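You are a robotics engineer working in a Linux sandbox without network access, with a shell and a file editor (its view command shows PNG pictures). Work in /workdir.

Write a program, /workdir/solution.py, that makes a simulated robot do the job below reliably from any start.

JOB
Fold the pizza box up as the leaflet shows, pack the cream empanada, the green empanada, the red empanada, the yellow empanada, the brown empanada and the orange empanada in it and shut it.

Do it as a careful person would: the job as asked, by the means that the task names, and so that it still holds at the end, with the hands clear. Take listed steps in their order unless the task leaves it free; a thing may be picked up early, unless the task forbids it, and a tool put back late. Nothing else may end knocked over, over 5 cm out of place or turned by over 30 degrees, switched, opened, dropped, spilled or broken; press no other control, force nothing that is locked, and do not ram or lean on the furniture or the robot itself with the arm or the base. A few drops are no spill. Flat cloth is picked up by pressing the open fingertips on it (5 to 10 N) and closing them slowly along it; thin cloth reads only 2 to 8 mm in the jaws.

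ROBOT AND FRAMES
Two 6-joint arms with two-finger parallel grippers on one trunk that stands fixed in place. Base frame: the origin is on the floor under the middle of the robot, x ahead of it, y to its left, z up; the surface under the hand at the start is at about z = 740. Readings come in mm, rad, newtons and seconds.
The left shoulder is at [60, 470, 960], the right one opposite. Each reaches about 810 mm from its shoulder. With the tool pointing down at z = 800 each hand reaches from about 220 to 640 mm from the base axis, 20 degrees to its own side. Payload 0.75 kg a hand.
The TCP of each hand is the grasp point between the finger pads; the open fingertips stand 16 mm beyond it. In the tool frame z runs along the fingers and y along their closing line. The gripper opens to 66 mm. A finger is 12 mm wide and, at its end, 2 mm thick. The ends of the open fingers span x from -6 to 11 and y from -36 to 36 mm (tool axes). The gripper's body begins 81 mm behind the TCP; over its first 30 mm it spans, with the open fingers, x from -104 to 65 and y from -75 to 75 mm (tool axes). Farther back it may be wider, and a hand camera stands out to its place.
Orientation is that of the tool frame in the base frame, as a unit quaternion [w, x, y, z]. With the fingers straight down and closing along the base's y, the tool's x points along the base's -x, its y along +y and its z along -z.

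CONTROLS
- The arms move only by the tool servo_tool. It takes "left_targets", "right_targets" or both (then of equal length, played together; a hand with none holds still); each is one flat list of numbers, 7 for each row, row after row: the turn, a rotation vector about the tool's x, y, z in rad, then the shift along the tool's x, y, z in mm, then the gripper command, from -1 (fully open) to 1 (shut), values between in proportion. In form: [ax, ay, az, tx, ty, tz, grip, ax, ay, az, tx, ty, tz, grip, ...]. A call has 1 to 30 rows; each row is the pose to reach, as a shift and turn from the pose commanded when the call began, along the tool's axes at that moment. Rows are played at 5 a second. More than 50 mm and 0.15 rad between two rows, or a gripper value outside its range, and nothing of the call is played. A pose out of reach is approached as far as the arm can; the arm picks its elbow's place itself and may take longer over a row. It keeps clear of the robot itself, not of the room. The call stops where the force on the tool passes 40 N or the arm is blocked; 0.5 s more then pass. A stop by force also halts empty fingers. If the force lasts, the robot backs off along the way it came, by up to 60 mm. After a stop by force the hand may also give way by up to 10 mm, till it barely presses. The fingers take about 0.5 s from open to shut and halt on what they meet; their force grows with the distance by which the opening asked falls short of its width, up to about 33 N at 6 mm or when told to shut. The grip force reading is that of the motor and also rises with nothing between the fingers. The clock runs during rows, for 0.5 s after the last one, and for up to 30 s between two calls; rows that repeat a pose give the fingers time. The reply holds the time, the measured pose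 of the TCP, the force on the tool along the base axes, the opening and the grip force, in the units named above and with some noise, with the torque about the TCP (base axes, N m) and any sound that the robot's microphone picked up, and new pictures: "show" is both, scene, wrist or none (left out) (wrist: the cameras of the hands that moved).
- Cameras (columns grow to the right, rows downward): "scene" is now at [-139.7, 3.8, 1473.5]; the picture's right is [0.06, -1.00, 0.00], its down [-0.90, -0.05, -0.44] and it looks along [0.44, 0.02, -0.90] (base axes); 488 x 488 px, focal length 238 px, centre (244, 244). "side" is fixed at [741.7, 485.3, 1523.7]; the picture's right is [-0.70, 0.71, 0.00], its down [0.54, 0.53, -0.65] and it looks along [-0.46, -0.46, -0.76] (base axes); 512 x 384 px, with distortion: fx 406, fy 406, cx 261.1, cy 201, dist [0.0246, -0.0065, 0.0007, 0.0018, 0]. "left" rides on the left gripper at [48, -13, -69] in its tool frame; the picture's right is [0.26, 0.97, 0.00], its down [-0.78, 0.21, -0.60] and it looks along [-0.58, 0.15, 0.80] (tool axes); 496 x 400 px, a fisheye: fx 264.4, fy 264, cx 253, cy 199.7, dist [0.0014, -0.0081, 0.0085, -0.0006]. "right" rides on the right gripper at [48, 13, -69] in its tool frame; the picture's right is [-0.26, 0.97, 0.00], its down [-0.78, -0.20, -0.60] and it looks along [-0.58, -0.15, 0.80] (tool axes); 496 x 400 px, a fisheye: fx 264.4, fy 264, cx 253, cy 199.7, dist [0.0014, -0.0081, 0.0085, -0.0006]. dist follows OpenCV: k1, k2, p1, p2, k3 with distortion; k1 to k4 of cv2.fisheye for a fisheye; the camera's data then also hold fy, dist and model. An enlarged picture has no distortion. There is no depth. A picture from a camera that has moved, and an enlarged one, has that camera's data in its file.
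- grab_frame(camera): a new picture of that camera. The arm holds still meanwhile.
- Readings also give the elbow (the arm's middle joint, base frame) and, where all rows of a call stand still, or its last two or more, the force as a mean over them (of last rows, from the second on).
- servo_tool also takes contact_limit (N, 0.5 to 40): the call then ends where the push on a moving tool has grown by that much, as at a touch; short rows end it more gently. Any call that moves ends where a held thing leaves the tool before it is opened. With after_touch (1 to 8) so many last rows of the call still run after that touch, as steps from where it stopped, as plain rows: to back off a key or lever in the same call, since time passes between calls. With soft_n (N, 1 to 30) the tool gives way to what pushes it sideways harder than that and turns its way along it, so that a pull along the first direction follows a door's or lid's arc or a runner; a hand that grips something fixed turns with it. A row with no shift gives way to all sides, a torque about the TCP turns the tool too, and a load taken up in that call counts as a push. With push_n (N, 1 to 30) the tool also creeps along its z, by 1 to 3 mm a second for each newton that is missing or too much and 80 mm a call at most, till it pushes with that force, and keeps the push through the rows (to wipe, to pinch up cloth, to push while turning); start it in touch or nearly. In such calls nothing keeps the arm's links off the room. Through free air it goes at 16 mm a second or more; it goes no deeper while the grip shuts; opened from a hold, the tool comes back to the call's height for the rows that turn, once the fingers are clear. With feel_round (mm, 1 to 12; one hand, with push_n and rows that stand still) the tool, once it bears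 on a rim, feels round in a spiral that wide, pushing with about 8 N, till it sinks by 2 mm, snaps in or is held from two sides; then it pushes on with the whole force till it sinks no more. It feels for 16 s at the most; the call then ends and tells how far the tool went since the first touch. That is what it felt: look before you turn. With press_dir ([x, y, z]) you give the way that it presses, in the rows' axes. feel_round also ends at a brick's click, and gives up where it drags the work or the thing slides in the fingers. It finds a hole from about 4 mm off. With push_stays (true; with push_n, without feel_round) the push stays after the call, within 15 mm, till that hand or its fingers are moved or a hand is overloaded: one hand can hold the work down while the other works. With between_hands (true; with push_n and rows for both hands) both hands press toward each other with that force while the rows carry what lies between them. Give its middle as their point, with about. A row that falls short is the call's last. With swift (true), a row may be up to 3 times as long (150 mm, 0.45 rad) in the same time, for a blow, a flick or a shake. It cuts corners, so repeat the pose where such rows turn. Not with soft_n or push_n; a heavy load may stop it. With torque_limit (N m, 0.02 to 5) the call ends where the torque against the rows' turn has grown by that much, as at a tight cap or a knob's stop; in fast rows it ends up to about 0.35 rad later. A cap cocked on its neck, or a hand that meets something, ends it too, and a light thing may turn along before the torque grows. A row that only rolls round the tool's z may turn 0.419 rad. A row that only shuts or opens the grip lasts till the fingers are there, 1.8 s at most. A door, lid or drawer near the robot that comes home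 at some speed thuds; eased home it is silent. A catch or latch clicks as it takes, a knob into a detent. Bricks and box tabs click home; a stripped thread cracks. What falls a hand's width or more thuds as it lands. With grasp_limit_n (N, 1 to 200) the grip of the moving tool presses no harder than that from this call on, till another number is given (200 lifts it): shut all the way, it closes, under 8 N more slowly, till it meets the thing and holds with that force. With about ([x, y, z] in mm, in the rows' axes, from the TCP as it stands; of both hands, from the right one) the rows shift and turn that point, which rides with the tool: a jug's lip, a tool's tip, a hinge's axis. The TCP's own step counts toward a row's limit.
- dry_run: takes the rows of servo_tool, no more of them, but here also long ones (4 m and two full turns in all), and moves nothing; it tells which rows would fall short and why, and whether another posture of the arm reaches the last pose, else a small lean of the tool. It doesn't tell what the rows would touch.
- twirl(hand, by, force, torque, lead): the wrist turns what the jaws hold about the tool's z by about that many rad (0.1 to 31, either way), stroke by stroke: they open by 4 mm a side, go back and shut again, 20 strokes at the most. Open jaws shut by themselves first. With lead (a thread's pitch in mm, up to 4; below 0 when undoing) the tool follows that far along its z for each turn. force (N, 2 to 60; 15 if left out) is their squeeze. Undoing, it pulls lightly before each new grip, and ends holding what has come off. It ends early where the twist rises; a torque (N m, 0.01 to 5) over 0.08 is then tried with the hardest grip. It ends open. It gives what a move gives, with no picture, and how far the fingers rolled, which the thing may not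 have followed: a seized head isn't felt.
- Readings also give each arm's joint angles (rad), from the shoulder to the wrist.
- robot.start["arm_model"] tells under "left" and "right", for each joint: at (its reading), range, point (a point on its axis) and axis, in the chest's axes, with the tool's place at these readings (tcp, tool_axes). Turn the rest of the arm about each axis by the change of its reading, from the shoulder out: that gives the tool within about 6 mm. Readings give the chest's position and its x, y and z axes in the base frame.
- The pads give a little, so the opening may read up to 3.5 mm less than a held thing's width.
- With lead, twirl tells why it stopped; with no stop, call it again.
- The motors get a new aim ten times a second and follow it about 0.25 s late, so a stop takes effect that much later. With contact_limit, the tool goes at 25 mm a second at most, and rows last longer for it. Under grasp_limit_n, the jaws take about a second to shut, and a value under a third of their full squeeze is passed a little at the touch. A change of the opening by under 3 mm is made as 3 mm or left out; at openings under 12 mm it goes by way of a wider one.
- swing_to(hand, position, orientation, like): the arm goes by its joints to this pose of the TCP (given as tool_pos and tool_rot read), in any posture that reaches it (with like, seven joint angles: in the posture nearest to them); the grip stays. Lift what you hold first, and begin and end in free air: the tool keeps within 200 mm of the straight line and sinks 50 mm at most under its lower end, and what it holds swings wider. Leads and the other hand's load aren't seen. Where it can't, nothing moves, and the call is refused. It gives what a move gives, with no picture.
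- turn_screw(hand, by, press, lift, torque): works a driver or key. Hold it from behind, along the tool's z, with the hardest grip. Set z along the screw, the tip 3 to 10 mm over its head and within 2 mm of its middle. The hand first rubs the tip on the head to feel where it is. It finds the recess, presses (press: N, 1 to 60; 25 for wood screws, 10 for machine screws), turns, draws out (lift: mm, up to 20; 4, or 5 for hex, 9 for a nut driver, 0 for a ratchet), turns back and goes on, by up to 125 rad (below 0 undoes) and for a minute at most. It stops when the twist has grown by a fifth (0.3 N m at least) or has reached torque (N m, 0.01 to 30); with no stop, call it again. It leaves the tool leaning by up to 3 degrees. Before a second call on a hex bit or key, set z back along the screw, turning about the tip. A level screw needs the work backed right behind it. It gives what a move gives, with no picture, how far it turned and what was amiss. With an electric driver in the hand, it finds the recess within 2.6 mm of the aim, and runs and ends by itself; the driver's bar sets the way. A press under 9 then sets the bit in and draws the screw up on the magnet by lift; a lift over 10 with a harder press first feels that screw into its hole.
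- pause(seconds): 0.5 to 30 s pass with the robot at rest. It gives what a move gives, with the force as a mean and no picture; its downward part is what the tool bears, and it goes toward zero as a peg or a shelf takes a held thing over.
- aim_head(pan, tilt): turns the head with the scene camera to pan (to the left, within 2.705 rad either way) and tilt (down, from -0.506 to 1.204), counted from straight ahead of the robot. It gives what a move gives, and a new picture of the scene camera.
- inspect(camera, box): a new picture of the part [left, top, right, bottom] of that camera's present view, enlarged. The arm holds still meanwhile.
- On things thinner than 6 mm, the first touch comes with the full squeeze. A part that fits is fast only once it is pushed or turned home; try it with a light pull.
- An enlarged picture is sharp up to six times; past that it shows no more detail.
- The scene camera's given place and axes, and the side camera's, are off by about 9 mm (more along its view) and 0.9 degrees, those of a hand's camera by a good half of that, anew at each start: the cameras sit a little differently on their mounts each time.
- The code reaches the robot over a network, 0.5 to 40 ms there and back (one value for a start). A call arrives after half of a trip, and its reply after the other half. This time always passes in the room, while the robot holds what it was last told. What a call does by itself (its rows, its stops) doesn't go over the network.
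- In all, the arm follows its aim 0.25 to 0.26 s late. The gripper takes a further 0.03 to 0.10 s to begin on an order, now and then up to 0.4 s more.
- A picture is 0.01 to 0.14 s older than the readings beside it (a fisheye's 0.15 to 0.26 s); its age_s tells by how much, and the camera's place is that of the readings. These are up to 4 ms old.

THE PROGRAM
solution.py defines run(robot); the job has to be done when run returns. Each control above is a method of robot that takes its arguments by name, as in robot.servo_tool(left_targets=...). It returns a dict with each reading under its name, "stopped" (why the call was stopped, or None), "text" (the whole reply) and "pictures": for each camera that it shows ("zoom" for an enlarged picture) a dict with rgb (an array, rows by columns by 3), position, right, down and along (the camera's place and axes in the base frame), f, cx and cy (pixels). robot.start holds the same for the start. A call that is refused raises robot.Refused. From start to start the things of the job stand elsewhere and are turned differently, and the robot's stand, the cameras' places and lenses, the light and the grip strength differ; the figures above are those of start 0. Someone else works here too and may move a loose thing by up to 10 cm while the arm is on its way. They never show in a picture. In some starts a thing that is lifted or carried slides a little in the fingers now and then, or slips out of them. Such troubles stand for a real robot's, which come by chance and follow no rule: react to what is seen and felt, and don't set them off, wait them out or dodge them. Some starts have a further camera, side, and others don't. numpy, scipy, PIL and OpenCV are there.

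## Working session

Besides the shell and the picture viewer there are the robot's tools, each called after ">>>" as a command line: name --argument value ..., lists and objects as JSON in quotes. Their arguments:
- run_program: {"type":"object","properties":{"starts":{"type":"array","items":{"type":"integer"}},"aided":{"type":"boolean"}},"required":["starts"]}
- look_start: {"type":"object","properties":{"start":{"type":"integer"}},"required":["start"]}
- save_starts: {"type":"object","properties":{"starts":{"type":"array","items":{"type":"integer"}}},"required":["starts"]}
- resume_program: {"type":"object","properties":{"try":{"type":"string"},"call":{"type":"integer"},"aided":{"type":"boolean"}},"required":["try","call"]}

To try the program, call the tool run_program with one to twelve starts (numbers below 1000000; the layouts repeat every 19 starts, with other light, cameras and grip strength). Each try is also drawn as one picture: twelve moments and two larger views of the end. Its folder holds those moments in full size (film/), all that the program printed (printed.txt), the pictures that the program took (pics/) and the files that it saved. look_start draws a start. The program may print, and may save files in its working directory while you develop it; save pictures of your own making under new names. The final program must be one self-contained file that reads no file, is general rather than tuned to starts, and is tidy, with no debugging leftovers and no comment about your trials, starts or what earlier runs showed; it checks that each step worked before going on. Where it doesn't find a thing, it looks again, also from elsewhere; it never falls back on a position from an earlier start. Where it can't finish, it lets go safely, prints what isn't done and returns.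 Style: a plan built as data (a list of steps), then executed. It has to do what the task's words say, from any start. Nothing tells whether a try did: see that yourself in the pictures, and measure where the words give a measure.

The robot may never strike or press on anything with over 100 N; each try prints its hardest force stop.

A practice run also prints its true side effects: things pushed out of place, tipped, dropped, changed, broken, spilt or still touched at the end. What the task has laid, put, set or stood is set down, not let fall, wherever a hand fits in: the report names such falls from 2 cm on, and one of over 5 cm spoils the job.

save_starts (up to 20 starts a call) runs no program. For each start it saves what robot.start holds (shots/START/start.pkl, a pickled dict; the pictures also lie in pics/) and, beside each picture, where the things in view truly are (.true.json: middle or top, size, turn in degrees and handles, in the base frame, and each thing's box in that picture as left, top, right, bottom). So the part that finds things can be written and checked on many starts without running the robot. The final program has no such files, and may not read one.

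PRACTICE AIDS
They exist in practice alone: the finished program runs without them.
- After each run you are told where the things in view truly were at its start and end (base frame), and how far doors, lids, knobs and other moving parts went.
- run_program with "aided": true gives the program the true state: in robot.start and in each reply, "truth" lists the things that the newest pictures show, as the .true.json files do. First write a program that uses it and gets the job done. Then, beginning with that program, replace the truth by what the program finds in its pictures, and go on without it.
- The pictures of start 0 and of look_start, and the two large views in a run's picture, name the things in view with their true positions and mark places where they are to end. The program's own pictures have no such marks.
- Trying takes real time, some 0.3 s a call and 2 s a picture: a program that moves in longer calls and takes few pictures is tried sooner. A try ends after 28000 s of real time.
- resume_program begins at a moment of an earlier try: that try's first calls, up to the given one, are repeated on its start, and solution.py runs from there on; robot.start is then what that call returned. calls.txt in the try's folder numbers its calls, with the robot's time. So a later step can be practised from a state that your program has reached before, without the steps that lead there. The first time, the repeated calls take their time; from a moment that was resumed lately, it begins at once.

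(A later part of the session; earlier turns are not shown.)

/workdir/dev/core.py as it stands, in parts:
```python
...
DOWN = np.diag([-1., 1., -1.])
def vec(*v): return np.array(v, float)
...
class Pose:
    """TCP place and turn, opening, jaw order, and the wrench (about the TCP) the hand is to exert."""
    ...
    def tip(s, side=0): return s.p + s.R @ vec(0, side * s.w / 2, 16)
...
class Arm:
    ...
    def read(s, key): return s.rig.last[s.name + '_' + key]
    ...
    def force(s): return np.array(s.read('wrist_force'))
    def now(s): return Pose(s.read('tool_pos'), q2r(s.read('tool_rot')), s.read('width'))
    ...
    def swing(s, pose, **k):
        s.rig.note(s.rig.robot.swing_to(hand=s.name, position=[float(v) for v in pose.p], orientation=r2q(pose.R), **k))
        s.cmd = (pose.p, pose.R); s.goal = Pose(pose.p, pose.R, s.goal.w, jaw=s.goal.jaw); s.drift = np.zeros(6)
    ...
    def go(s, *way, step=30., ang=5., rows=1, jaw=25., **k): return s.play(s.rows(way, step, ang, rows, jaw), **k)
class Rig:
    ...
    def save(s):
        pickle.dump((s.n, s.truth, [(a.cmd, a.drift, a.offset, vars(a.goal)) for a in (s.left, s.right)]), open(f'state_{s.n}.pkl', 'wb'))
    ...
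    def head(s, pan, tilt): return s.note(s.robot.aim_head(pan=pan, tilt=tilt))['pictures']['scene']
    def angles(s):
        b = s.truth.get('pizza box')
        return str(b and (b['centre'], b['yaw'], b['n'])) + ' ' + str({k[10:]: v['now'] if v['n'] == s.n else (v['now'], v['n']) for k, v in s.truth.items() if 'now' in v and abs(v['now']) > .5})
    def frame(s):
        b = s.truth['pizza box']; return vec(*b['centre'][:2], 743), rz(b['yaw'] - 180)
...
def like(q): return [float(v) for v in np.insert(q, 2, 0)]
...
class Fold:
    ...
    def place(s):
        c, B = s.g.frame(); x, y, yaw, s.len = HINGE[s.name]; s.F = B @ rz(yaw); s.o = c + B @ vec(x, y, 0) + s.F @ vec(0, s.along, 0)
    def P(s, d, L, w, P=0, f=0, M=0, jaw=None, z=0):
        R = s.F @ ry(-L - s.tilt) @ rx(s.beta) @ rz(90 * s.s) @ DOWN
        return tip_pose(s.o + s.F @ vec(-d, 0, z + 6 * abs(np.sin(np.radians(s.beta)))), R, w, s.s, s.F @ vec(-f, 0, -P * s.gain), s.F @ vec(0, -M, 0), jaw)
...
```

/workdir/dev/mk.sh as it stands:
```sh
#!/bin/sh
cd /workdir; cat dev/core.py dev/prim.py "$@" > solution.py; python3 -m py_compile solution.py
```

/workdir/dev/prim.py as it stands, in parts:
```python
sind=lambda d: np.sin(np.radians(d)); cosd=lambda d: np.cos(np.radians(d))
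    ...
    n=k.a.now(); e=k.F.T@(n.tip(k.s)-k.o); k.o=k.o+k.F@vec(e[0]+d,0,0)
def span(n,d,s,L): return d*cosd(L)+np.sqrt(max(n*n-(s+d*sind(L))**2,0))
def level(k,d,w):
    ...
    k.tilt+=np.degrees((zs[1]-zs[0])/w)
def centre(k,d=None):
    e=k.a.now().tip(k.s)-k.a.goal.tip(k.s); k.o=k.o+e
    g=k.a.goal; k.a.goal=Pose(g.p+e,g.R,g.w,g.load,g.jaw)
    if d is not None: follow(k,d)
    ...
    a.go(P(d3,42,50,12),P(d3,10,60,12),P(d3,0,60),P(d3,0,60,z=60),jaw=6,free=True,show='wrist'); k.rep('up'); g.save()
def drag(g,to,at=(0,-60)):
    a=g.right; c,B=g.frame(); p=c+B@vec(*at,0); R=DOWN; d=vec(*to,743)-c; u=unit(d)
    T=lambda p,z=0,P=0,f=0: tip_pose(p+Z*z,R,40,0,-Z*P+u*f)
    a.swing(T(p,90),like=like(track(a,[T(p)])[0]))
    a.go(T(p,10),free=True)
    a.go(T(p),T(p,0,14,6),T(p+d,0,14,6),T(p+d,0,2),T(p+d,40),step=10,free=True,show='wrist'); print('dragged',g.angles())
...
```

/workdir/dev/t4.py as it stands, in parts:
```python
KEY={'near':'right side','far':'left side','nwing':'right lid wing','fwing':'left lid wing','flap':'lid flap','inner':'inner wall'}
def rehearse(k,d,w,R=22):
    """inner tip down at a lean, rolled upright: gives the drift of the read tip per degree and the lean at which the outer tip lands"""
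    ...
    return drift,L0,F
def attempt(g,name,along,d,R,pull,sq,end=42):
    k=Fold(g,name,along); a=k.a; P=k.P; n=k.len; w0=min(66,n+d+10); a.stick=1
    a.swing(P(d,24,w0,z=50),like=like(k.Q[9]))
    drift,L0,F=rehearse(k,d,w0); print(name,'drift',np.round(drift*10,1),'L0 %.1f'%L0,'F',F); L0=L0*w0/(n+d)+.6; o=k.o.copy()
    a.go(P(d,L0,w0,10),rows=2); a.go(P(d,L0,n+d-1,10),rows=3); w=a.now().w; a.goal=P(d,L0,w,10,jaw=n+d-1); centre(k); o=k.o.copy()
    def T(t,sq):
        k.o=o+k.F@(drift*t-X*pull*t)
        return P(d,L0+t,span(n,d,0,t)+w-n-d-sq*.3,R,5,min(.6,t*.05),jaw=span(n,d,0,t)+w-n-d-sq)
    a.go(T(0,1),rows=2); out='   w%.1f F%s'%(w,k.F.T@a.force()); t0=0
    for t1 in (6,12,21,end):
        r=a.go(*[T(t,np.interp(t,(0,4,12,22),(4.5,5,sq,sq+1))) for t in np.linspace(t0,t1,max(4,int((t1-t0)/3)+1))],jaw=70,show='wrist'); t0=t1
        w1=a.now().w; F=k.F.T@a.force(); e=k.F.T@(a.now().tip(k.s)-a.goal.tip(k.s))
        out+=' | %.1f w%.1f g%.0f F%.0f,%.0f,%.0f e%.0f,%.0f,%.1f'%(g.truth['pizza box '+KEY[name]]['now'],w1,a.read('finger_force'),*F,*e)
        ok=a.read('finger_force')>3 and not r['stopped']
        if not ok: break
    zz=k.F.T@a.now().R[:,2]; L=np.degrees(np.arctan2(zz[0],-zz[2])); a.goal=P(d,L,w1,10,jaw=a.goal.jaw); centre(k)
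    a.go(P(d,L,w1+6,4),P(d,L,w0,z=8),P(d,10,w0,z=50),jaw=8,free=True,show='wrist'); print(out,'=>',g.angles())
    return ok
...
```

```bash
cd /workdir; python3 - <<'E'
s=open('dev/t4.py').read()
i=s.index('def attempt'); 
s=s[:i]+'''def attempt(g,name,along,plan,goal=31,pull=.15):
    k=Fold(g,name,along); a=k.a; P=k.P; n=k.len; w0=66; d=57-n; a.stick=1
    a.swing(P(d,24,w0,z=50),like=like(k.Q[9]))
    drift,L0,F=rehearse(k,d,w0); print(name,'drift',np.round(drift*10,1),'L0 %.1f'%L0,'F',F); L0=L0*w0/(n+d)+.3
    a.go(P(d,L0+.4,w0,10),rows=2); a.go(P(d,L0,n+d-1,10),rows=3); w=a.now().w; a.goal=P(d,L0,w,10,jaw=n+d-1); centre(k); o=k.o.copy(); R=28; jaw=w
    def T(t):
        k.o=o+k.F@(drift*t-X*pull*t)
        return P(d,L0+t,w-gap(t)+gap(t0),R,5,min(.6,t*.05),jaw=jaw-gap(t)+gap(t0))
    gap=lambda t: n+d-span(n,d,0,t)+2*sind(t)
    t0=0; out='   w%.1f'%w
    for _ in range(3):
        a.go(T(0),rows=2); F=k.F.T@a.force(); out+=' F%.0f,%.0f'%(F[0],F[2])
        if abs(F[2]-goal)<2.5: break
        R+=np.clip(goal-F[2],-6,8)
    for t1,sq in plan:
        jaw=w-sq
        r=a.go(T(t0),T(t0),*[T(t) for t in np.linspace(t0,t1,max(3,int((t1-t0)/3)+1))[1:]],jaw=70,show='wrist'); t0=t1
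        w1=a.now().w; F=k.F.T@a.force(); e=k.F.T@(a.now().tip(k.s)-a.goal.tip(k.s))
        out+=' | %.1f w%.1f g%.0f F%.0f,%.0f,%.0f e%.0f,%.0f,%.1f'%(g.truth['pizza box '+KEY[name]]['now'],w1,a.read('finger_force'),*F,*e)
        ok=a.read('finger_force')>3 and not r['stopped']
        if not ok: break
        R+=np.clip((goal-F[2])*.7,-5,5); w=w1
    zz=k.F.T@a.now().R[:,2]; L=np.degrees(np.arctan2(zz[0],-zz[2])); a.goal=P(d,L,w1,10,jaw=a.goal.jaw); centre(k)
    a.go(P(d,L,w1+6,4),P(d,L,w0,z=8),P(d,10,w0,z=50),jaw=8,free=True,show='wrist'); print(out,'=>',g.angles())
    return ok
def run(robot):
    g=Rig(robot)
    g.left.swing(Pose([330,400,1050],DOWN,66))
    drag(g,(430,-270))
    for name,along in (('nwing',0),('near',0),('flap',0)):
        for plan in (((5,6),(9,9.5),(14,10),(22,10),(34,10)),((6,7),(14,11),(34,12))):
            if attempt(g,name,along,plan): break
        g.head(-.5,1.1)
        if np.linalg.norm(g.frame()[0][:2]-(430,-265))>35: g.right.stick=1; drag(g,(435,-270))
'''
open('dev/t4.py','w').write(s)
E
dev/mk.sh dev/t4.py
```

```text
(no output)
```

>>> run_program --starts '[4]' --aided true

```text
start 4: the program ran to its end; ended at 146 s after 103 calls; force stops 2, the hardest at 44 N; side effects: none; picture: runs/058_start4/film.png
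truly, at the start (base frame, mm): pizza box middle [359.0, -200.0, 741.0], turned 179.0 degrees; empanada middle [427.0, 194.0, 754.0], turned -91.0 degrees; pizza box inside top [359.0, -201.0, 743.0], turned 179.0 degrees; empanada middle [436.0, 292.0, 754.0], turned -101.0 degrees; empanada middle [505.0, 187.0, 754.0], turned -98.0 degrees; empanada middle [514.0, 285.0, 754.0], turned -88.0 degrees; empanada middle [582.0, 179.0, 754.0], turned -90.0 degrees; empanada middle [592.0, 278.0, 754.0], turned -99.0 degrees; baking sheet middle [508.0, 236.0, 744.0], turned -95.0 degrees; pizza box front wall middle [360.0, -69.0, 741.0], turned to -0.0 degrees (shut 90.0, open 0.0); pizza box wall top middle [360.0, -42.0, 741.0], turned to 0.0 degrees (shut 90.0, open 0.0); pizza box inner wall middle [360.0, -15.0, 741.0], turned to 0.0 degrees (shut 90.0, open 0.0); pizza box right front ear middle [234.0, -66.0, 741.0], turned to -0.0 degrees (shut 90.0, open 0.0); pizza box left front ear middle [485.0, -69.0, 741.0], turned to -0.0 degrees (shut 90.0, open 0.0); pizza box right side middle [233.0, -199.0, 741.0], turned to 0.0 degrees (shut 90.0, open 0.0); pizza box left side middle [484.0, -201.0, 741.0], turned to 0.0 degrees (shut 90.0, open 0.0)
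truly, at the end (base frame, mm): pizza box middle [431.0, -239.0, 742.0], turned 180.0 degrees; empanada middle [427.0, 194.0, 754.0], turned -91.0 degrees; pizza box inside top [431.0, -240.0, 743.0], turned 180.0 degrees; empanada middle [436.0, 292.0, 754.0], turned -101.0 degrees; empanada middle [505.0, 187.0, 754.0], turned -98.0 degrees; empanada middle [514.0, 285.0, 754.0], turned -88.0 degrees; empanada middle [582.0, 179.0, 754.0], turned -90.0 degrees; empanada middle [592.0, 278.0, 754.0], turned -99.0 degrees; pizza box lid flap middle [430.0, -615.0, 748.0], turned to 19.8 degrees (shut 90.0, open 0.0); pizza box lid middle [431.0, -495.0, 741.0], turned to 0.0 degrees (shut 90.0, open 0.0); pizza box right lid wing middle [315.0, -498.0, 742.0], turned to 0.2 degrees (shut 90.0, open 0.0); pizza box left lid wing middle [547.0, -499.0, 742.0], turned to 0.2 degrees (shut 90.0, open 0.0); pizza box back wall middle [431.0, -370.0, 741.0], turned to -0.0 degrees (shut 90.0, open 0.0); pizza box right back ear middle [306.0, -369.0, 744.0], turned to 0.0 degrees (shut 90.0, open 0.0); pizza box left back ear middle [557.0, -369.0, 742.0], turned to 0.0 degrees (shut 90.0, open 0.0); baking sheet middle [508.0, 236.0, 744.0], turned -95.0 degrees
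truly, parts that move: pizza box front wall turns from 90 (shut) to 0 (open) degrees: -0 at the start, -0 to 0.2 on the way, 0.1 at the end; pizza box wall top turns from 90 (shut) to 0 (open) degrees: 0 at the start, 0 to 0 on the way, -0 at the end; pizza box inner wall turns from 90 (shut) to 0 (open) degrees: 0 at the start, 0 to 0 on the way, -0 at the end; pizza box right front ear turns from 90 (shut) to 0 (open) degrees: -0 at the start, -0 to -0 on the way, -0 at the end; pizza box left front ear turns from 90 (shut) to 0 (open) degrees: -0 at the start, -0 to -0 on the way, -0 at the end; pizza box right side turns from 90 (shut) to 0 (open) degrees: 0 at the start, 0 to 20.4 on the way, 7 at the end; pizza box left side turns from 90 (shut) to 0 (open) degrees: 0 at the start, 0 to 0 on the way, 0 at the end; pizza box back wall turns from 90 (shut) to 0 (open) degrees: -0 at the start, -0.1 to -0 on the way, -0 at the end
dragged [425.0, -253.0, 742.0] 1.0 
nwing drift [0.2 3.9 0.8] L0 -1.8 F [-2.7 -1.9 13.2]
   w54.6 F7,27 F7,29 | 2.4 w50.6 g3 F1,-2,20 e1,0,0.1 | 0.9 w41.0 g0 F2,-1,25 e3,1,-0.1 => [425.0, -253.0, 742.0] 2.0 
nwing drift [-0.2  4.   0.8] L0 -1.6 F [-5.1  1.3 10.1]
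   w55.1 F5,22 F3,27 F4,31 | 8.3 w54.1 g14 F5,1,27 e1,-0,-0.3 | 0.1 w43.3 g0 F1,1,27 e5,-0,-0.3 => [423.0, -253.0, 742.0] 1.0 
near drift [ 0.2  3.6 -0.7] L0 -3.5 F [-2.4 -2.  18.2]
   w55.6 F8,31 | 5.5 w54.3 g12 F8,3,27 e0,-0,0.1 | 10.1 w54.0 g23 F8,3,32 e1,-0,-0.0 | 16.5 w53.6 g22 F8,4,32 e2,0,-0.0 | 4.1 w42.0 g0 F6,1,26 e6,0,-0.2 => [425.0, -253.0, 742.0] 1.0 rs=4
near drift [ 0.3  3.5 -0.6] L0 -3.4 F [-2.4 -4.4 14.5]
  [66] stopped in row 6 (right hand): the force on the tool passed its limit at 44 N (the readings are from after the stop); the commanded pose is now the measured one
   w55.5 F8,29 | 10.8 w53.0 g11 F6,1,26 e1,0,-0.3 | 20.4 w52.3 g23 F8,1,30 e1,1,-0.2 | 7.0 w39.3 g0 F-2,-1,-0 e0,0,0.0 => [431.0, -255.0, 741.0] 0.0 rs=7
flap drift [0.6 3.6 2. ] L0 -0.3 F [-0.9 -2.2 20.7]
  [85] stopped in row 6 (right hand): the force on the tool passed its limit at 42 N (the readings are from after the stop); the commanded pose is now the measured one
   w56.7 F7,20 F8,29 | 6.3 w55.2 g11 F7,4,29 e1,-0,-0.9 | 11.9 w54.9 g23 F7,4,30 e2,-0,-0.6 | 19.2 w54.3 g23 F7,4,29 e3,-0,-0.5 | 30.7 w53.2 g19 F6,1,33 e4,0,-0.3 | 12.5 w40.0 g0 F2,-1,7 e0,0,0.0 => [431.0, -248.0, 742.0] 0.0 rs=7' lf=12
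flap drift [0.6 3.7 2. ] L0 -0.3 F [-0.5 -3.1 24.3]
   w56.2 F7,22 F6,30 | 20.8 w52.6 g8 F6,2,37 e1,-0,-0.6 | 31.9 w50.7 g20 F7,3,28 e3,-0,-0.6 | 48.4 w37.1 g6 F10,-2,32 e10,-2,0.2 => [431.0, -239.0, 742.0] 0.0 rs=7' lf=20
```

```bash
cd /workdir; python3 - <<'E'
s=open('dev/t4.py').read()
p=open('dev/prim.py').read()
keep=p[:p.index('def span(')]+p[p.index('def centre('):p.index('RR=24')]+p[p.index('def drag('):]
reh=s[:s.index('def attempt')]
new='''def ang(g,name): return g.truth['pizza box '+KEY[name]]['now']
def lean(k):
    zz=k.F.T@k.a.now().R[:,2]; return np.degrees(np.arctan2(zz[0],-zz[2]))
def land(k,d,L,w):
    a=k.a; P=k.P; z=0
    for _ in range(6):
        a.go(P(d,L,w,13,z=z),step=5)
        if a.force()[2]>8: break
        z-=3
    k.o=k.o+Z*z; a.goal=P(d,L,w,13); centre(k)
def stroke(k,s,goal=30,end=42,f=16,pull=.15):
    g,a,P,n=k.g,k.a,k.P,k.len; k.place(); w0=66; d=np.sqrt(58**2-(n*sind(s))**2)-n*cosd(s); o=n*sind(s)
    if s<4:
        a.go(P(d,24,w0,z=50)); k.drift,L0,F=rehearse(k,d,w0); k.L0=L0*w0/(n+d)+.3; a.go(P(d,k.L0+.4,w0,10),rows=2); L0=k.L0
    else:
        L0=k.L0+1.5; a.go(P(d,L0,w0,z=50),P(d,L0,w0,z=8),free=True); a.stick=.5; land(k,d,L0,w0)
    W=lambda t: d*cosd(t)+np.sqrt(max(n*n-(o+d*sind(t))**2,1))-2*sind(t)
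    a.go(P(d,L0,W(0)-1,10),rows=3); w=a.now().w; a.goal=P(d,L0,w,10,jaw=W(0)-1); centre(k); base=k.o.copy(); R=28; dw=w-W(0); dj=dw; sq=0; ff=6
    def T(t):
        k.o=base+k.F@(k.drift*t-X*pull*t)
        return P(d,L0+t,W(t)+dw,R,ff,min(.6,t*.05),jaw=W(t)+dj-sq)
    t0=0; out='%s s%.0f d%.0f w%.1f'%(k.name,s,d,w)
    for _ in range(3):
        a.go(T(0),rows=2); F=k.F.T@a.force(); out+=' F%.0f'%F[2]
        if abs(F[2]-goal)<2.5: break
        R+=np.clip(goal-F[2],-6,8)
    ff=f
    for t1,sq in ((4,6),(10,9),(17,9),(25,8),(33,8),(end,8)):
        r=a.go(*[T(t0)]*(3 if t0<5 else 1),*[T(t) for t in np.linspace(t0,t1,4)[1:]],jaw=70,show='wrist'); t0=t1
        w1=a.now().w; F=k.F.T@a.force(); e=k.F.T@(a.now().tip(k.s)-a.goal.tip(k.s))
        out+=' | %.0f w%.0f/%.0f g%.0f F%.0f,%.0f e%.0f'%(ang(g,k.name),w1,W(t1),a.read('finger_force'),F[0],F[2],e[0])
        if a.read('finger_force')<3 or r['stopped']: break
        R+=np.clip((goal-F[2])*.7,-5,5); dw=w1-W(t1); dj=min(dj,dw+3)
    L=lean(k); a.goal=P(d,L,w1,10,jaw=a.goal.jaw); centre(k); a.stick=1
    a.go(P(d,L,w1+6,10),P(d,L*.6,w0,6),P(d,L*.4,w0,z=8),P(d,10,w0,z=55),jaw=7,ang=7,free=True,show='wrist'); print(out,'=>',g.angles())
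def flatten(k,s,end):
    g,a,P,n=k.g,k.a,k.P,k.len; k.place(); w0=66; d=min(44,60-n*cosd(s))
    a.go(P(d,0,w0,z=55),P(d,0,w0,z=8),free=True); a.stick=.5; land(k,d,0,w0); base=k.o.copy(); way=[]
    for t in np.linspace(0,1,21):
        th=s+(end-s)*t; L=40*min(1,t*1.6); k.o=base+k.F@(k.drift*L)
        w=min(d*cosd(L)+n*cosd(th-L),66) if n*sind(th-L)>d*sind(L) and th-L<90 else d*sind(th)/sind(th-L)
        if th-L>45: w=max(w,d*sind(th)/sind(th-L))
        way.append(P(d,L,w-3*(th<80),22,8))
    out='%s flatten s%.0f d%.0f'%(k.name,s,d)
    for part in (way[:7],way[7:14],way[14:]):
        a.go(*part,show='wrist'); F=k.F.T@a.force(); e=k.F.T@(a.now().tip(k.s)-a.goal.tip(k.s))
        out+=' | %.0f w%.0f/%.0f g%.0f F%.0f,%.0f e%.0f'%(ang(g,k.name),a.now().w,a.goal.w,a.read('finger_force'),F[0],F[2],e[0])
    a.goal=P(d,40,a.now().w,12,jaw=a.goal.jaw); centre(k); a.stick=1
    a.go(P(d,40,50,12),P(d,10,62,12),P(d,0,62),P(d,0,62,z=65),jaw=6,free=True,show='wrist'); print(out,'=>',g.angles())
def raise_flap(g,name,along=0,end=160):
    k=Fold(g,name,along); k.a.stick=1; k.a.swing(k.P(15,24,66,z=70),like=like(k.Q[9]))
    for _ in range(7):
        if ang(g,name)>33: break
        stroke(k,max(0,ang(g,name)))
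    else: raise SystemExit
    flatten(k,ang(g,name),end); g.save()
'''
open('dev/prim.py','w').write(keep+reh+new)
open('dev/t5.py','w').write('''def run(robot):
    g=Rig(robot)
    g.left.swing(Pose([330,400,1050],DOWN,66))
    drag(g,(420,-270)); g.head(-.5,1.1)
    for name,along,end in (('nwing',0,160),('fwing',0,160),('flap',0,160),('near',0,140),('far',-20,140)):
        raise_flap(g,name,along,end)
        g.head(-.5,1.1)
''')
E
dev/mk.sh dev/t5.py
```

```text
(no output)
```

>>> run_program --starts '[4]' --aided true

```text
start 4: the program ran to its end; ended at 128 s after 102 calls; force stops 0; side effects: none; picture: runs/059_start4/film.png
truly, at the start (base frame, mm): pizza box middle [359.0, -200.0, 741.0], turned 179.0 degrees; empanada middle [427.0, 194.0, 754.0], turned -91.0 degrees; pizza box inside top [359.0, -201.0, 743.0], turned 179.0 degrees; empanada middle [436.0, 292.0, 754.0], turned -101.0 degrees; empanada middle [505.0, 187.0, 754.0], turned -98.0 degrees; empanada middle [514.0, 285.0, 754.0], turned -88.0 degrees; empanada middle [582.0, 179.0, 754.0], turned -90.0 degrees; empanada middle [592.0, 278.0, 754.0], turned -99.0 degrees; baking sheet middle [508.0, 236.0, 744.0], turned -95.0 degrees; pizza box front wall middle [360.0, -69.0, 741.0], turned to -0.0 degrees (shut 90.0, open 0.0); pizza box wall top middle [360.0, -42.0, 741.0], turned to 0.0 degrees (shut 90.0, open 0.0); pizza box inner wall middle [360.0, -15.0, 741.0], turned to 0.0 degrees (shut 90.0, open 0.0); pizza box right front ear middle [234.0, -66.0, 741.0], turned to -0.0 degrees (shut 90.0, open 0.0); pizza box left front ear middle [485.0, -69.0, 741.0], turned to -0.0 degrees (shut 90.0, open 0.0); pizza box right side middle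 [233.0, -199.0, 741.0], turned to 0.0 degrees (shut 90.0, open 0.0); pizza box left side middle [484.0, -201.0, 741.0], turned to 0.0 degrees (shut 90.0, open 0.0)
truly, at the end (base frame, mm): pizza box middle [492.0, -254.0, 742.0], turned -171.0 degrees; empanada middle [427.0, 194.0, 754.0], turned -91.0 degrees; pizza box inside top [492.0, -255.0, 743.0], turned -171.0 degrees; empanada middle [436.0, 292.0, 754.0], turned -101.0 degrees; empanada middle [505.0, 187.0, 754.0], turned -98.0 degrees; empanada middle [514.0, 285.0, 754.0], turned -88.0 degrees; empanada middle [582.0, 179.0, 754.0], turned -90.0 degrees; empanada middle [592.0, 278.0, 754.0], turned -99.0 degrees; pizza box right lid wing middle [416.0, -528.0, 742.0], turned to 0.6 degrees (shut 90.0, open 0.0); pizza box lid middle [530.0, -507.0, 741.0], turned to 0.0 degrees (shut 90.0, open 0.0); pizza box right back ear middle [387.0, -401.0, 742.0], turned to 0.0 degrees (shut 90.0, open 0.0); pizza box back wall middle [511.0, -383.0, 742.0], turned to -0.0 degrees (shut 90.0, open 0.0); pizza box lid flap middle [548.0, -627.0, 742.0], turned to 0.1 degrees (shut 90.0, open 0.0); pizza box left lid wing middle [645.0, -493.0, 742.0], turned to 0.0 degrees (shut 90.0, open 0.0); pizza box right side middle [367.0, -273.0, 742.0], turned to 0.0 degrees (shut 90.0, open 0.0); pizza box left back ear middle [635.0, -364.0, 742.0], turned to 0.0 degrees (shut 90.0, open 0.0)
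truly, parts that move: pizza box front wall turns from 90 (shut) to 0 (open) degrees: -0 at the start, -0 to -0 on the way, 0 at the end; pizza box wall top turns from 90 (shut) to 0 (open) degrees: 0 at the start, 0 to 0 on the way, 0 at the end; pizza box inner wall turns from 90 (shut) to 0 (open) degrees: 0 at the start, 0 to 0 on the way, 0 at the end; pizza box right front ear turns from 90 (shut) to 0 (open) degrees: -0 at the start, -0 to -0 on the way, -0 at the end; pizza box left front ear turns from 90 (shut) to 0 (open) degrees: -0 at the start, -0 to -0 on the way, -0 at the end; pizza box right side turns from 90 (shut) to 0 (open) degrees: 0 at the start, 0 to 0 on the way, 0 at the end; pizza box left side turns from 90 (shut) to 0 (open) degrees: 0 at the start, 0 to 0 on the way, 0 at the end; pizza box back wall turns from 90 (shut) to 0 (open) degrees: -0 at the start, -0.1 to -0 on the way, -0 at the end
dragged [418.0, -254.0, 741.0] 1.0 
nwing s0 d18 w60.2 F29 | 0 w53/58 g0 F6,12 e-9 => [432.0, -255.0, 742.0] 2.0 
nwing s0 d18 w60.8 F30 | 1 w54/58 g0 F7,14 e-10 => [446.0, -254.0, 742.0] 3.0 
nwing s1 d18 w58.5 F29 | 1 w56/58 g6 F6,14 e-13 | 0 w48/57 g0 F6,20 e-11 => [465.0, -253.0, 742.0] 3.0 
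nwing s0 d18 w59.1 F24 F26 F27 | 4 w58/58 g12 F14,29 e-1 | 0 w48/57 g0 F10,26 e1 => [468.0, -253.0, 742.0] 2.0 
nwing s0 d18 w58.9 F31 | 1 w52/58 g0 F4,11 e-13 => [485.0, -251.0, 742.0] 3.0 
nwing s1 d18 w58.6 F30 | 1 w52/58 g0 F5,11 e-10 => [491.0, -251.0, 742.0] 5.0 
nwing s1 d18 w59.4 F26 F32 | 1 w53/58 g0 F5,17 e-9 => [492.0, -254.0, 742.0] 9.0
```

```bash
cd /workdir; python3 - <<'E'
s=open('dev/prim.py').read()
i=s.index('def stroke('); j=s.index('def flatten(')
s=s[:i]+'''def stroke(k,s,goal=30,end=42,f=9,pull=.25):
    g,a,P,n=k.g,k.a,k.P,k.len; k.place(); w0=66; d=np.sqrt(58**2-(n*sind(s))**2)-n*cosd(s); o=n*sind(s)
    if s<4:
        a.go(P(d,24,w0,z=50)); k.drift,L0,F=rehearse(k,d,w0); k.L0=L0*w0/(n+d)+.3; L0=k.L0; a.go(P(d,L0+1,w0,10),rows=2)
    else:
        L0=k.L0+1.5; a.go(P(d,L0,w0,z=50),P(d,L0,w0,z=8),free=True); a.stick=.5; land(k,d,L0,w0)
    W=lambda t: d*cosd(t)+np.sqrt(max(n*n-(o+d*sind(t))**2,1))-2*sind(t)
    a.go(P(d,L0+.7,W(0)-1,10),rows=3); w=a.now().w; a.goal=P(d,L0+.7,w,10,jaw=W(0)-1); centre(k); base=k.o.copy(); R=30; dw=w-W(0); dj=dw; sq=0; ff=4; dL=.7
    def T(t):
        k.o=base+k.F@(k.drift*t-X*pull*t)
        return P(d,L0+dL+t,W(t)+dw,R,ff,min(.6,t*.05),jaw=W(t)+dj-sq)
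    t0=0; out='%s s%.0f d%.0f w%.1f'%(k.name,s,d,w)
    for i in range(5):
        a.go(T(0),rows=2); F=k.F.T@a.force(); e=k.F.T@(a.now().tip(k.s)-a.goal.tip(k.s)); eL=lean(k)-L0; out+=' F%.0f,%.0f e%.0f L%.1f'%(F[0],F[2],e[0],eL)
        if i and abs(F[2]-goal)<2.5 and abs(eL)<.4: break
        R+=np.clip(goal-F[2],-6,8); dL-=eL; ff=f
        if e[0]<-1.5: base=base+k.F@X*(e[0]+1.5)*0
    for t1,sq in ((4,6),(10,9),(17,9),(25,8),(33,8),(end,8)):
        r=a.go(*[T(t0)]*(3 if t0<5 else 1),*[T(t) for t in np.linspace(t0,t1,4)[1:]],jaw=70,show='wrist'); t0=t1
        w1=a.now().w; F=k.F.T@a.force(); e=k.F.T@(a.now().tip(k.s)-a.goal.tip(k.s))
        out+=' | %.0f w%.0f/%.0f g%.0f F%.0f,%.0f e%.0f L%.1f'%(ang(g,k.name),w1,W(t1),a.read('finger_force'),F[0],F[2],e[0],lean(k)-L0-t1)
        if a.read('finger_force')<3 or r['stopped']: break
        R+=np.clip((goal-F[2])*.7,-5,5); dw=w1-W(t1); dj=min(dj,dw+3)
    L=lean(k); a.goal=P(d,L,w1,10,jaw=a.goal.jaw); centre(k); a.stick=1
    a.go(P(d,L,w1+6,10),P(d,L*.6,w0,6),P(d,L*.4,w0,z=8),P(d,10,w0,z=55),jaw=7,ang=7,free=True,show='wrist'); print(out,'=>',g.angles())
'''+s[j:]
s=s.replace("for _ in range(7):\n        if ang","for _ in range(5):\n        if ang")
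open('dev/prim.py','w').write(s)
E
dev/mk.sh dev/t5.py
```

```text
(no output)
```

>>> run_program --starts '[4]' --aided true

```text
start 4: the program ran to its end; ended at 100 s after 69 calls; force stops 4, the hardest at 43 N; side effects: none; picture: runs/060_start4/film.png
truly, at the start (base frame, mm): pizza box middle [359.0, -200.0, 741.0], turned 179.0 degrees; empanada middle [427.0, 194.0, 754.0], turned -91.0 degrees; pizza box inside top [359.0, -201.0, 743.0], turned 179.0 degrees; empanada middle [436.0, 292.0, 754.0], turned -101.0 degrees; empanada middle [505.0, 187.0, 754.0], turned -98.0 degrees; empanada middle [514.0, 285.0, 754.0], turned -88.0 degrees; empanada middle [582.0, 179.0, 754.0], turned -90.0 degrees; empanada middle [592.0, 278.0, 754.0], turned -99.0 degrees; baking sheet middle [508.0, 236.0, 744.0], turned -95.0 degrees; pizza box front wall middle [360.0, -69.0, 741.0], turned to -0.0 degrees (shut 90.0, open 0.0); pizza box wall top middle [360.0, -42.0, 741.0], turned to 0.0 degrees (shut 90.0, open 0.0); pizza box inner wall middle [360.0, -15.0, 741.0], turned to 0.0 degrees (shut 90.0, open 0.0); pizza box right front ear middle [234.0, -66.0, 741.0], turned to -0.0 degrees (shut 90.0, open 0.0); pizza box left front ear middle [485.0, -69.0, 741.0], turned to -0.0 degrees (shut 90.0, open 0.0); pizza box right side middle [233.0, -199.0, 741.0], turned to 0.0 degrees (shut 90.0, open 0.0); pizza box left side middle [484.0, -201.0, 741.0], turned to 0.0 degrees (shut 90.0, open 0.0)
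truly, at the end (base frame, mm): pizza box middle [413.0, -263.0, 742.0], turned -166.0 degrees; empanada middle [427.0, 194.0, 754.0], turned -91.0 degrees; pizza box inside top [414.0, -264.0, 743.0], turned -166.0 degrees; empanada middle [436.0, 292.0, 754.0], turned -101.0 degrees; empanada middle [505.0, 187.0, 754.0], turned -98.0 degrees; empanada middle [514.0, 285.0, 754.0], turned -88.0 degrees; empanada middle [582.0, 179.0, 754.0], turned -90.0 degrees; empanada middle [592.0, 278.0, 754.0], turned -99.0 degrees; pizza box right lid wing middle [363.0, -542.0, 747.0], turned to 16.7 degrees (shut 90.0, open 0.0); pizza box lid middle [474.0, -512.0, 741.0], turned to 0.0 degrees (shut 90.0, open 0.0); pizza box right back ear middle [323.0, -419.0, 742.0], turned to 0.0 degrees (shut 90.0, open 0.0); pizza box lid flap middle [503.0, -629.0, 742.0], turned to 0.1 degrees (shut 90.0, open 0.0); pizza box back wall middle [444.0, -390.0, 742.0], turned to -0.0 degrees (shut 90.0, open 0.0); pizza box left lid wing middle [588.0, -487.0, 742.0], turned to 0.0 degrees (shut 90.0, open 0.0); pizza box right side middle [291.0, -293.0, 742.0], turned to 0.0 degrees (shut 90.0, open 0.0); pizza box left back ear middle [566.0, -359.0, 742.0], turned to 0.0 degrees (shut 90.0, open 0.0)
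truly, parts that move: pizza box front wall turns from 90 (shut) to 0 (open) degrees: -0 at the start, -0 to -0 on the way, 0 at the end; pizza box wall top turns from 90 (shut) to 0 (open) degrees: 0 at the start, 0 to 0 on the way, 0 at the end; pizza box inner wall turns from 90 (shut) to 0 (open) degrees: 0 at the start, 0 to 0 on the way, 0 at the end; pizza box right front ear turns from 90 (shut) to 0 (open) degrees: -0 at the start, -0 to -0 on the way, -0 at the end; pizza box left front ear turns from 90 (shut) to 0 (open) degrees: -0 at the start, -0 to -0 on the way, -0 at the end; pizza box right side turns from 90 (shut) to 0 (open) degrees: 0 at the start, 0 to 0 on the way, 0 at the end; pizza box left side turns from 90 (shut) to 0 (open) degrees: 0 at the start, 0 to 0 on the way, 0 at the end; pizza box back wall turns from 90 (shut) to 0 (open) degrees: -0 at the start, -0.1 to -0 on the way, -0 at the end
dragged [407.0, -264.0, 741.0] 12.0 
nwing s0 d18 w57.3 F5,25 e-0 L0.7 F5,28 e-0 L0.1 | 6 w57/58 g14 F9,26 e1 L-0.3 | 15 w56/57 g22 F11,32 e3 L0.1 | 24 w55/56 g20 F15,34 e4 L-0.0 | 6 w43/55 g0 F11,28 e7 L-0.2 => [407.0, -264.0, 742.0] 11.0 rlw=6
  [33] stopped in row 2 (right hand): the force on the tool passed its limit at 43 N (the readings are from after the stop); the commanded pose is now the measured one
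nwing s6 d18 w56.9 F3,21 e-0 L1.0 F5,19 e-0 L-0.0 F4,26 e-0 L-0.4 F5,24 e-0 L-0.1 F3,27 e-0 L0.2 | 10 w51/58 g1 F4,31 e1 L-0.5 => [406.0, -265.0, 742.0] 11.0 rlw=8
  [43] stopped in row 4 (right hand): the force on the tool passed its limit at 40 N (the readings are from after the stop); the commanded pose is now the measured one
nwing s8 d18 w56.3 F5,25 e-0 L0.8 F8,27 e-0 L0.1 F7,27 e-0 L-0.2 F9,30 e-0 L-0.2 | 12 w55/57 g12 F10,33 e1 L-0.3 | 21 w54/57 g22 F13,35 e2 L-0.1 | 9 w53/55 g0 F-1,-1 e0 L-2.4 => [408.0, -265.0, 742.0] 12.0 rlw=9
  [55] stopped in row 4 (right hand): the force on the tool passed its limit at 41 N (the readings are from after the stop); the commanded pose is now the measured one
nwing s9 d18 w56.8 F2,18 e-0 L1.0 F3,18 e-0 L-0.1 F0,16 e-0 L-0.4 F5,28 e-0 L-0.0 | 15 w54/57 g7 F6,31 e1 L-0.0 | 23 w53/56 g13 F8,36 e2 L-0.0 | 34 w51/55 g14 F13,37 e4 L0.5 | 15 w41/53 g0 F-2,3 e0 L-2.9 => [413.0, -263.0, 742.0] 13.0 rlw=15
  [68] stopped in row 3 (right hand): the force on the tool passed its limit at 40 N (the readings are from after the stop); the commanded pose is now the measured one
nwing s15 d18 w55.6 F5,26 e-0 L0.8 F4,21 e-0 L-0.2 F7,24 e-1 L-0.3 F9,33 e-1 L-0.1 F9,30 e-1 L0.2 | 20 w52/57 g4 F8,35 e0 L-0.2 | 29 w51/55 g14 F12,35 e2 L0.3 | 39 w48/54 g12 F15,35 e6 L1.0 | 17 w46/52 g0 F-1,4 e0 L-5.8 => [413.0, -263.0, 742.0] 14.0 rlw=17
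```

```bash
cd /workdir; python3 - <<'E'
s=open('dev/prim.py').read()
i=s.index("    t0=0; out='%s s%.0f d"); j=s.index("    L=lean(k); a.goal=P(d,L,w1,10")
s=s[:i]+'''    t0=0; out='%s s%.0f d%.0f w%.1f'%(k.name,s,d,w)
    for i in range(3):
        a.go(T(0),rows=2); F=k.F.T@a.force(); eL=lean(k)-L0
        if i and F[2]>goal-7 and abs(eL)<.5: break
        R+=np.clip(goal-4-F[2],-6,7); dL-=eL; ff=8
    out+=' F%.0f,%.0f L%.1f'%(F[0],F[2],eL)
    for t1,sq in ((4,7),(9,11),(15,11),(21,11),(28,10),(35,9),(end,9)):
        r=a.go(*[T(t0)]*(3 if t0<5 else 0),*[T(t) for t in np.linspace(t0,t1,4)[1:]],jaw=70,show='wrist'); t0=t1
        w1=a.now().w; F=k.F.T@a.force(); e=k.F.T@(a.now().tip(k.s)-a.goal.tip(k.s)); gf=a.read('finger_force')
        out+=' | %.0f w%.0f/%.0f g%.0f F%.0f,%.0f e%.0f'%(ang(g,k.name),w1,W(t1),gf,F[0],F[2],e[0])
        if gf<3 or r['stopped']: break
        R+=np.clip(goal-F[2],-8,4); ff+=np.clip(f-F[0],-5,2); dw=w1-W(t1)
        if gf<18: dj=min(dj,dw)
'''+s[j:]
s=s.replace("goal=30,end=42,f=9,pull=.25","goal=30,end=42,f=12,pull=0")
open('dev/prim.py','w').write(s)
E
dev/mk.sh dev/t5.py
```

```text
(no output)
```

>>> run_program --starts '[4]' --aided true

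```text
start 4: the program ran to its end; ended at 121 s after 82 calls; force stops 0; side effects: none; picture: runs/061_start4/film.png
truly, at the start (base frame, mm): pizza box middle [359.0, -200.0, 741.0], turned 179.0 degrees; empanada middle [427.0, 194.0, 754.0], turned -91.0 degrees; pizza box inside top [359.0, -201.0, 743.0], turned 179.0 degrees; empanada middle [436.0, 292.0, 754.0], turned -101.0 degrees; empanada middle [505.0, 187.0, 754.0], turned -98.0 degrees; empanada middle [514.0, 285.0, 754.0], turned -88.0 degrees; empanada middle [582.0, 179.0, 754.0], turned -90.0 degrees; empanada middle [592.0, 278.0, 754.0], turned -99.0 degrees; baking sheet middle [508.0, 236.0, 744.0], turned -95.0 degrees; pizza box front wall middle [360.0, -69.0, 741.0], turned to -0.0 degrees (shut 90.0, open 0.0); pizza box wall top middle [360.0, -42.0, 741.0], turned to 0.0 degrees (shut 90.0, open 0.0); pizza box inner wall middle [360.0, -15.0, 741.0], turned to 0.0 degrees (shut 90.0, open 0.0); pizza box right front ear middle [234.0, -66.0, 741.0], turned to -0.0 degrees (shut 90.0, open 0.0); pizza box left front ear middle [485.0, -69.0, 741.0], turned to -0.0 degrees (shut 90.0, open 0.0); pizza box right side middle [233.0, -199.0, 741.0], turned to 0.0 degrees (shut 90.0, open 0.0); pizza box left side middle [484.0, -201.0, 741.0], turned to 0.0 degrees (shut 90.0, open 0.0)
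truly, at the end (base frame, mm): pizza box middle [440.0, -258.0, 742.0], turned 179.0 degrees; empanada middle [427.0, 194.0, 754.0], turned -91.0 degrees; pizza box inside top [440.0, -260.0, 743.0], turned 179.0 degrees; empanada middle [436.0, 292.0, 754.0], turned -101.0 degrees; empanada middle [505.0, 187.0, 754.0], turned -98.0 degrees; empanada middle [514.0, 285.0, 754.0], turned -88.0 degrees; empanada middle [582.0, 179.0, 754.0], turned -90.0 degrees; empanada middle [592.0, 278.0, 754.0], turned -99.0 degrees; pizza box right lid wing middle [319.0, -515.0, 742.0], turned to 0.1 degrees (shut 90.0, open 0.0); pizza box lid middle [435.0, -514.0, 741.0], turned to 0.0 degrees (shut 90.0, open 0.0); pizza box right back ear middle [312.0, -385.0, 742.0], turned to 0.1 degrees (shut 90.0, open 0.0); pizza box lid flap middle [433.0, -635.0, 742.0], turned to 0.1 degrees (shut 90.0, open 0.0); pizza box back wall middle [437.0, -389.0, 742.0], turned to -0.0 degrees (shut 90.0, open 0.0); pizza box left lid wing middle [551.0, -520.0, 742.0], turned to 0.0 degrees (shut 90.0, open 0.0); pizza box right side middle [314.0, -255.0, 742.0], turned to 0.0 degrees (shut 90.0, open 0.0); pizza box left back ear middle [563.0, -391.0, 742.0], turned to 0.0 degrees (shut 90.0, open 0.0)
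truly, parts that move: pizza box front wall turns from 90 (shut) to 0 (open) degrees: -0 at the start, -0 to -0 on the way, 0 at the end; pizza box wall top turns from 90 (shut) to 0 (open) degrees: 0 at the start, 0 to 0 on the way, 0 at the end; pizza box inner wall turns from 90 (shut) to 0 (open) degrees: 0 at the start, 0 to 0 on the way, 0 at the end; pizza box right front ear turns from 90 (shut) to 0 (open) degrees: -0 at the start, -0 to -0 on the way, -0 at the end; pizza box left front ear turns from 90 (shut) to 0 (open) degrees: -0 at the start, -0 to -0 on the way, -0 at the end; pizza box right side turns from 90 (shut) to 0 (open) degrees: 0 at the start, 0 to 0 on the way, 0 at the end; pizza box left side turns from 90 (shut) to 0 (open) degrees: 0 at the start, 0 to 0 on the way, 0 at the end; pizza box back wall turns from 90 (shut) to 0 (open) degrees: -0 at the start, -0.1 to -0 on the way, -0 at the end
dragged [418.0, -255.0, 741.0] 1.0 
nwing s0 d18 w59.5 F5,23 L-0.1 | 4 w59/58 g13 F9,28 e0 | 0 w48/57 g0 F6,22 e2 => [418.0, -255.0, 742.0] 1.0 
nwing s0 d18 w60.5 F7,25 L-0.1 | 4 w60/58 g15 F10,25 e-1 | 0 w48/57 g0 F6,24 e1 => [419.0, -255.0, 742.0] 1.0 
nwing s0 d18 w60.3 F7,24 L-0.2 | 4 w57/58 g10 F11,30 e0 | 0 w45/57 g0 F8,22 e1 => [426.0, -256.0, 742.0] 0.0 
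nwing s0 d18 w59.3 F5,26 L-0.0 | 3 w55/58 g6 F8,28 e0 | 0 w43/57 g0 F7,26 e1 => [436.0, -258.0, 742.0] -1.0 
nwing s0 d18 w61.9 F5,25 L-0.2 | 0 w54/58 g0 F4,23 e-3 => [440.0, -258.0, 742.0] -1.0
```

```bash
cd /workdir; python3 - <<'E'
s=open('dev/prim.py').read()
i=s.index('def stroke('); j=s.index('def flatten(')
s=s[:i]+'''def stroke(k,s,goal=33,end=42,f=10):
    g,a,P,n=k.g,k.a,k.P,k.len; k.place(); w0=66; d=np.sqrt(58**2-(n*sind(s))**2)-n*cosd(s); o=n*sind(s)
    if s<4:
        a.go(P(d,24,w0,z=50)); k.drift,L0,F=rehearse(k,d,w0); k.L0=L0*w0/(n+d)+.3; L0=k.L0; a.go(P(d,L0+.5,w0,10),rows=2)
    else:
        L0=k.L0+1.5; a.go(P(d,L0,w0,z=50),P(d,L0,w0,z=8),free=True); a.stick=.5; land(k,d,L0,w0)
    W=lambda t: d*cosd(t)+np.sqrt(max(n*n-(o+d*sind(t))**2,1))-2*sind(t)
    a.go(P(d,L0+.3,W(0)+1,12),rows=3); a.go(P(d,L0+.3,W(0)-1,24,4,jaw=W(0)-4),rows=2); w=a.now().w; a.goal=P(d,L0+.3,w,24,4,jaw=W(0)-4)
    e=k.F.T@(a.now().tip(k.s)-a.goal.tip(k.s)); base=k.o+k.F@vec(e[0],e[1],0); F=k.F.T@a.force(); R=24+np.clip(goal-5-F[2],-3,10); dw=w-W(0); dj=dw; sq=0; ff=7
    def T(t):
        k.o=base+k.F@(k.drift*t)
        return P(d,L0+t,W(t)+dw,R,ff,min(.6,t*.05),jaw=W(t)+dj-sq)
    t0=.3; out='%s s%.0f d%.0f w%.1f g%.0f F%.0f,%.0f L%.1f'%(k.name,s,d,w,a.read('finger_force'),F[0],F[2],lean(k)-L0)
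    for t1,sq in ((2.5,7),(5.5,7),(8,11),(12,11),(17,11),(22,11),(28,10),(35,9),(end,9)):
        r=a.go(*[T(t) for t in np.linspace(t0,t1,5 if t1==8 else 3)],jaw=70,show='wrist'); t0=t1
        w1=a.now().w; F=k.F.T@a.force(); e=k.F.T@(a.now().tip(k.s)-a.goal.tip(k.s)); gf=a.read('finger_force')
        out+=' | %.0f w%.0f g%.0f F%.0f,%.0f'%(ang(g,k.name),w1,gf,F[0],F[2])
        if gf<3 or r['stopped']: break
        R+=np.clip(goal-F[2],-8,5); ff+=np.clip(f-F[0],-5,2); dw=w1-W(t1)
        if gf<(18 if sq>7 else 10): dj=min(dj,dw)
    L=lean(k); a.goal=P(d,L,w1,10,jaw=a.goal.jaw); centre(k); a.stick=1
    a.go(P(d,L,w1+6,10),P(d,L*.6,w0,6),P(d,L*.4,w0,z=8),P(d,10,w0,z=55),jaw=7,ang=7,free=True,show='wrist'); print(out,'=>',g.angles())
'''+s[j:]
open('dev/prim.py','w').write(s)
E
dev/mk.sh dev/t5.py
```

```text
(no output)
```

>>> run_program --starts '[4]' --aided true

```text
start 4: the program ran to its end; ended at 95 s after 78 calls; force stops 0; side effects: none; picture: runs/062_start4/film.png
truly, at the start (base frame, mm): pizza box middle [359.0, -200.0, 741.0], turned 179.0 degrees; empanada middle [427.0, 194.0, 754.0], turned -91.0 degrees; pizza box inside top [359.0, -201.0, 743.0], turned 179.0 degrees; empanada middle [436.0, 292.0, 754.0], turned -101.0 degrees; empanada middle [505.0, 187.0, 754.0], turned -98.0 degrees; empanada middle [514.0, 285.0, 754.0], turned -88.0 degrees; empanada middle [582.0, 179.0, 754.0], turned -90.0 degrees; empanada middle [592.0, 278.0, 754.0], turned -99.0 degrees; baking sheet middle [508.0, 236.0, 744.0], turned -95.0 degrees; pizza box front wall middle [360.0, -69.0, 741.0], turned to -0.0 degrees (shut 90.0, open 0.0); pizza box wall top middle [360.0, -42.0, 741.0], turned to 0.0 degrees (shut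 90.0, open 0.0); pizza box inner wall middle [360.0, -15.0, 741.0], turned to 0.0 degrees (shut 90.0, open 0.0); pizza box right front ear middle [234.0, -66.0, 741.0], turned to -0.0 degrees (shut 90.0, open 0.0); pizza box left front ear middle [485.0, -69.0, 741.0], turned to -0.0 degrees (shut 90.0, open 0.0); pizza box right side middle [233.0, -199.0, 741.0], turned to 0.0 degrees (shut 90.0, open 0.0); pizza box left side middle [484.0, -201.0, 741.0], turned to 0.0 degrees (shut 90.0, open 0.0)
truly, at the end (base frame, mm): pizza box middle [429.0, -256.0, 742.0], turned 179.0 degrees; empanada middle [427.0, 194.0, 754.0], turned -91.0 degrees; pizza box inside top [429.0, -257.0, 743.0], turned 179.0 degrees; empanada middle [436.0, 292.0, 754.0], turned -101.0 degrees; empanada middle [505.0, 187.0, 754.0], turned -98.0 degrees; empanada middle [514.0, 285.0, 754.0], turned -88.0 degrees; empanada middle [582.0, 179.0, 754.0], turned -90.0 degrees; empanada middle [592.0, 278.0, 754.0], turned -99.0 degrees; pizza box right lid wing middle [310.0, -514.0, 742.0], turned to 0.4 degrees (shut 90.0, open 0.0); pizza box lid middle [426.0, -512.0, 741.0], turned to 0.0 degrees (shut 90.0, open 0.0); pizza box right back ear middle [302.0, -384.0, 742.0], turned to 0.1 degrees (shut 90.0, open 0.0); pizza box lid flap middle [424.0, -633.0, 742.0], turned to 0.1 degrees (shut 90.0, open 0.0); pizza box back wall middle [427.0, -386.0, 742.0], turned to -0.1 degrees (shut 90.0, open 0.0); pizza box left lid wing middle [542.0, -516.0, 742.0], turned to 0.0 degrees (shut 90.0, open 0.0); pizza box right side middle [303.0, -254.0, 742.0], turned to 0.0 degrees (shut 90.0, open 0.0); pizza box left back ear middle [553.0, -387.0, 742.0], turned to 0.0 degrees (shut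 90.0, open 0.0)
truly, parts that move: pizza box front wall turns from 90 (shut) to 0 (open) degrees: -0 at the start, -0 to -0 on the way, 0 at the end; pizza box wall top turns from 90 (shut) to 0 (open) degrees: 0 at the start, 0 to 0 on the way, 0 at the end; pizza box inner wall turns from 90 (shut) to 0 (open) degrees: 0 at the start, 0 to 0 on the way, 0 at the end; pizza box right front ear turns from 90 (shut) to 0 (open) degrees: -0 at the start, -0 to -0 on the way, -0 at the end; pizza box left front ear turns from 90 (shut) to 0 (open) degrees: -0 at the start, -0 to -0 on the way, -0 at the end; pizza box right side turns from 90 (shut) to 0 (open) degrees: 0 at the start, 0 to 0 on the way, 0 at the end; pizza box left side turns from 90 (shut) to 0 (open) degrees: 0 at the start, 0 to 0 on the way, 0 at the end; pizza box back wall turns from 90 (shut) to 0 (open) degrees: -0 at the start, -0.1 to -0 on the way, -0.1 at the end
dragged [418.0, -255.0, 741.0] 1.0 
nwing s0 d18 w59.4 g12 F13,29 L0.4 | 2 w58 g13 F9,23 | 6 w57 g12 F9,24 | 0 w46 g0 F6,26 => [418.0, -255.0, 742.0] 1.0 
nwing s0 d18 w60.6 g23 F12,28 L0.3 | 3 w59 g15 F10,26 | 1 w52 g0 F6,24 => [419.0, -255.0, 742.0] 1.0 
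nwing s1 d18 w60.2 g14 F8,23 L0.7 | 3 w58 g11 F11,27 | 1 w53 g0 F5,24 => [421.0, -254.0, 742.0] 0.0 
nwing s1 d18 w58.4 g12 F11,29 L0.0 | 2 w57 g12 F11,25 | 1 w51 g0 F5,23 => [421.0, -255.0, 742.0] 0.0 
nwing s1 d18 w59.3 g12 F11,30 L0.3 | 2 w57 g12 F13,27 | 6 w57 g11 F9,28 | 0 w46 g0 F4,26 => [429.0, -256.0, 742.0] -1.0
```

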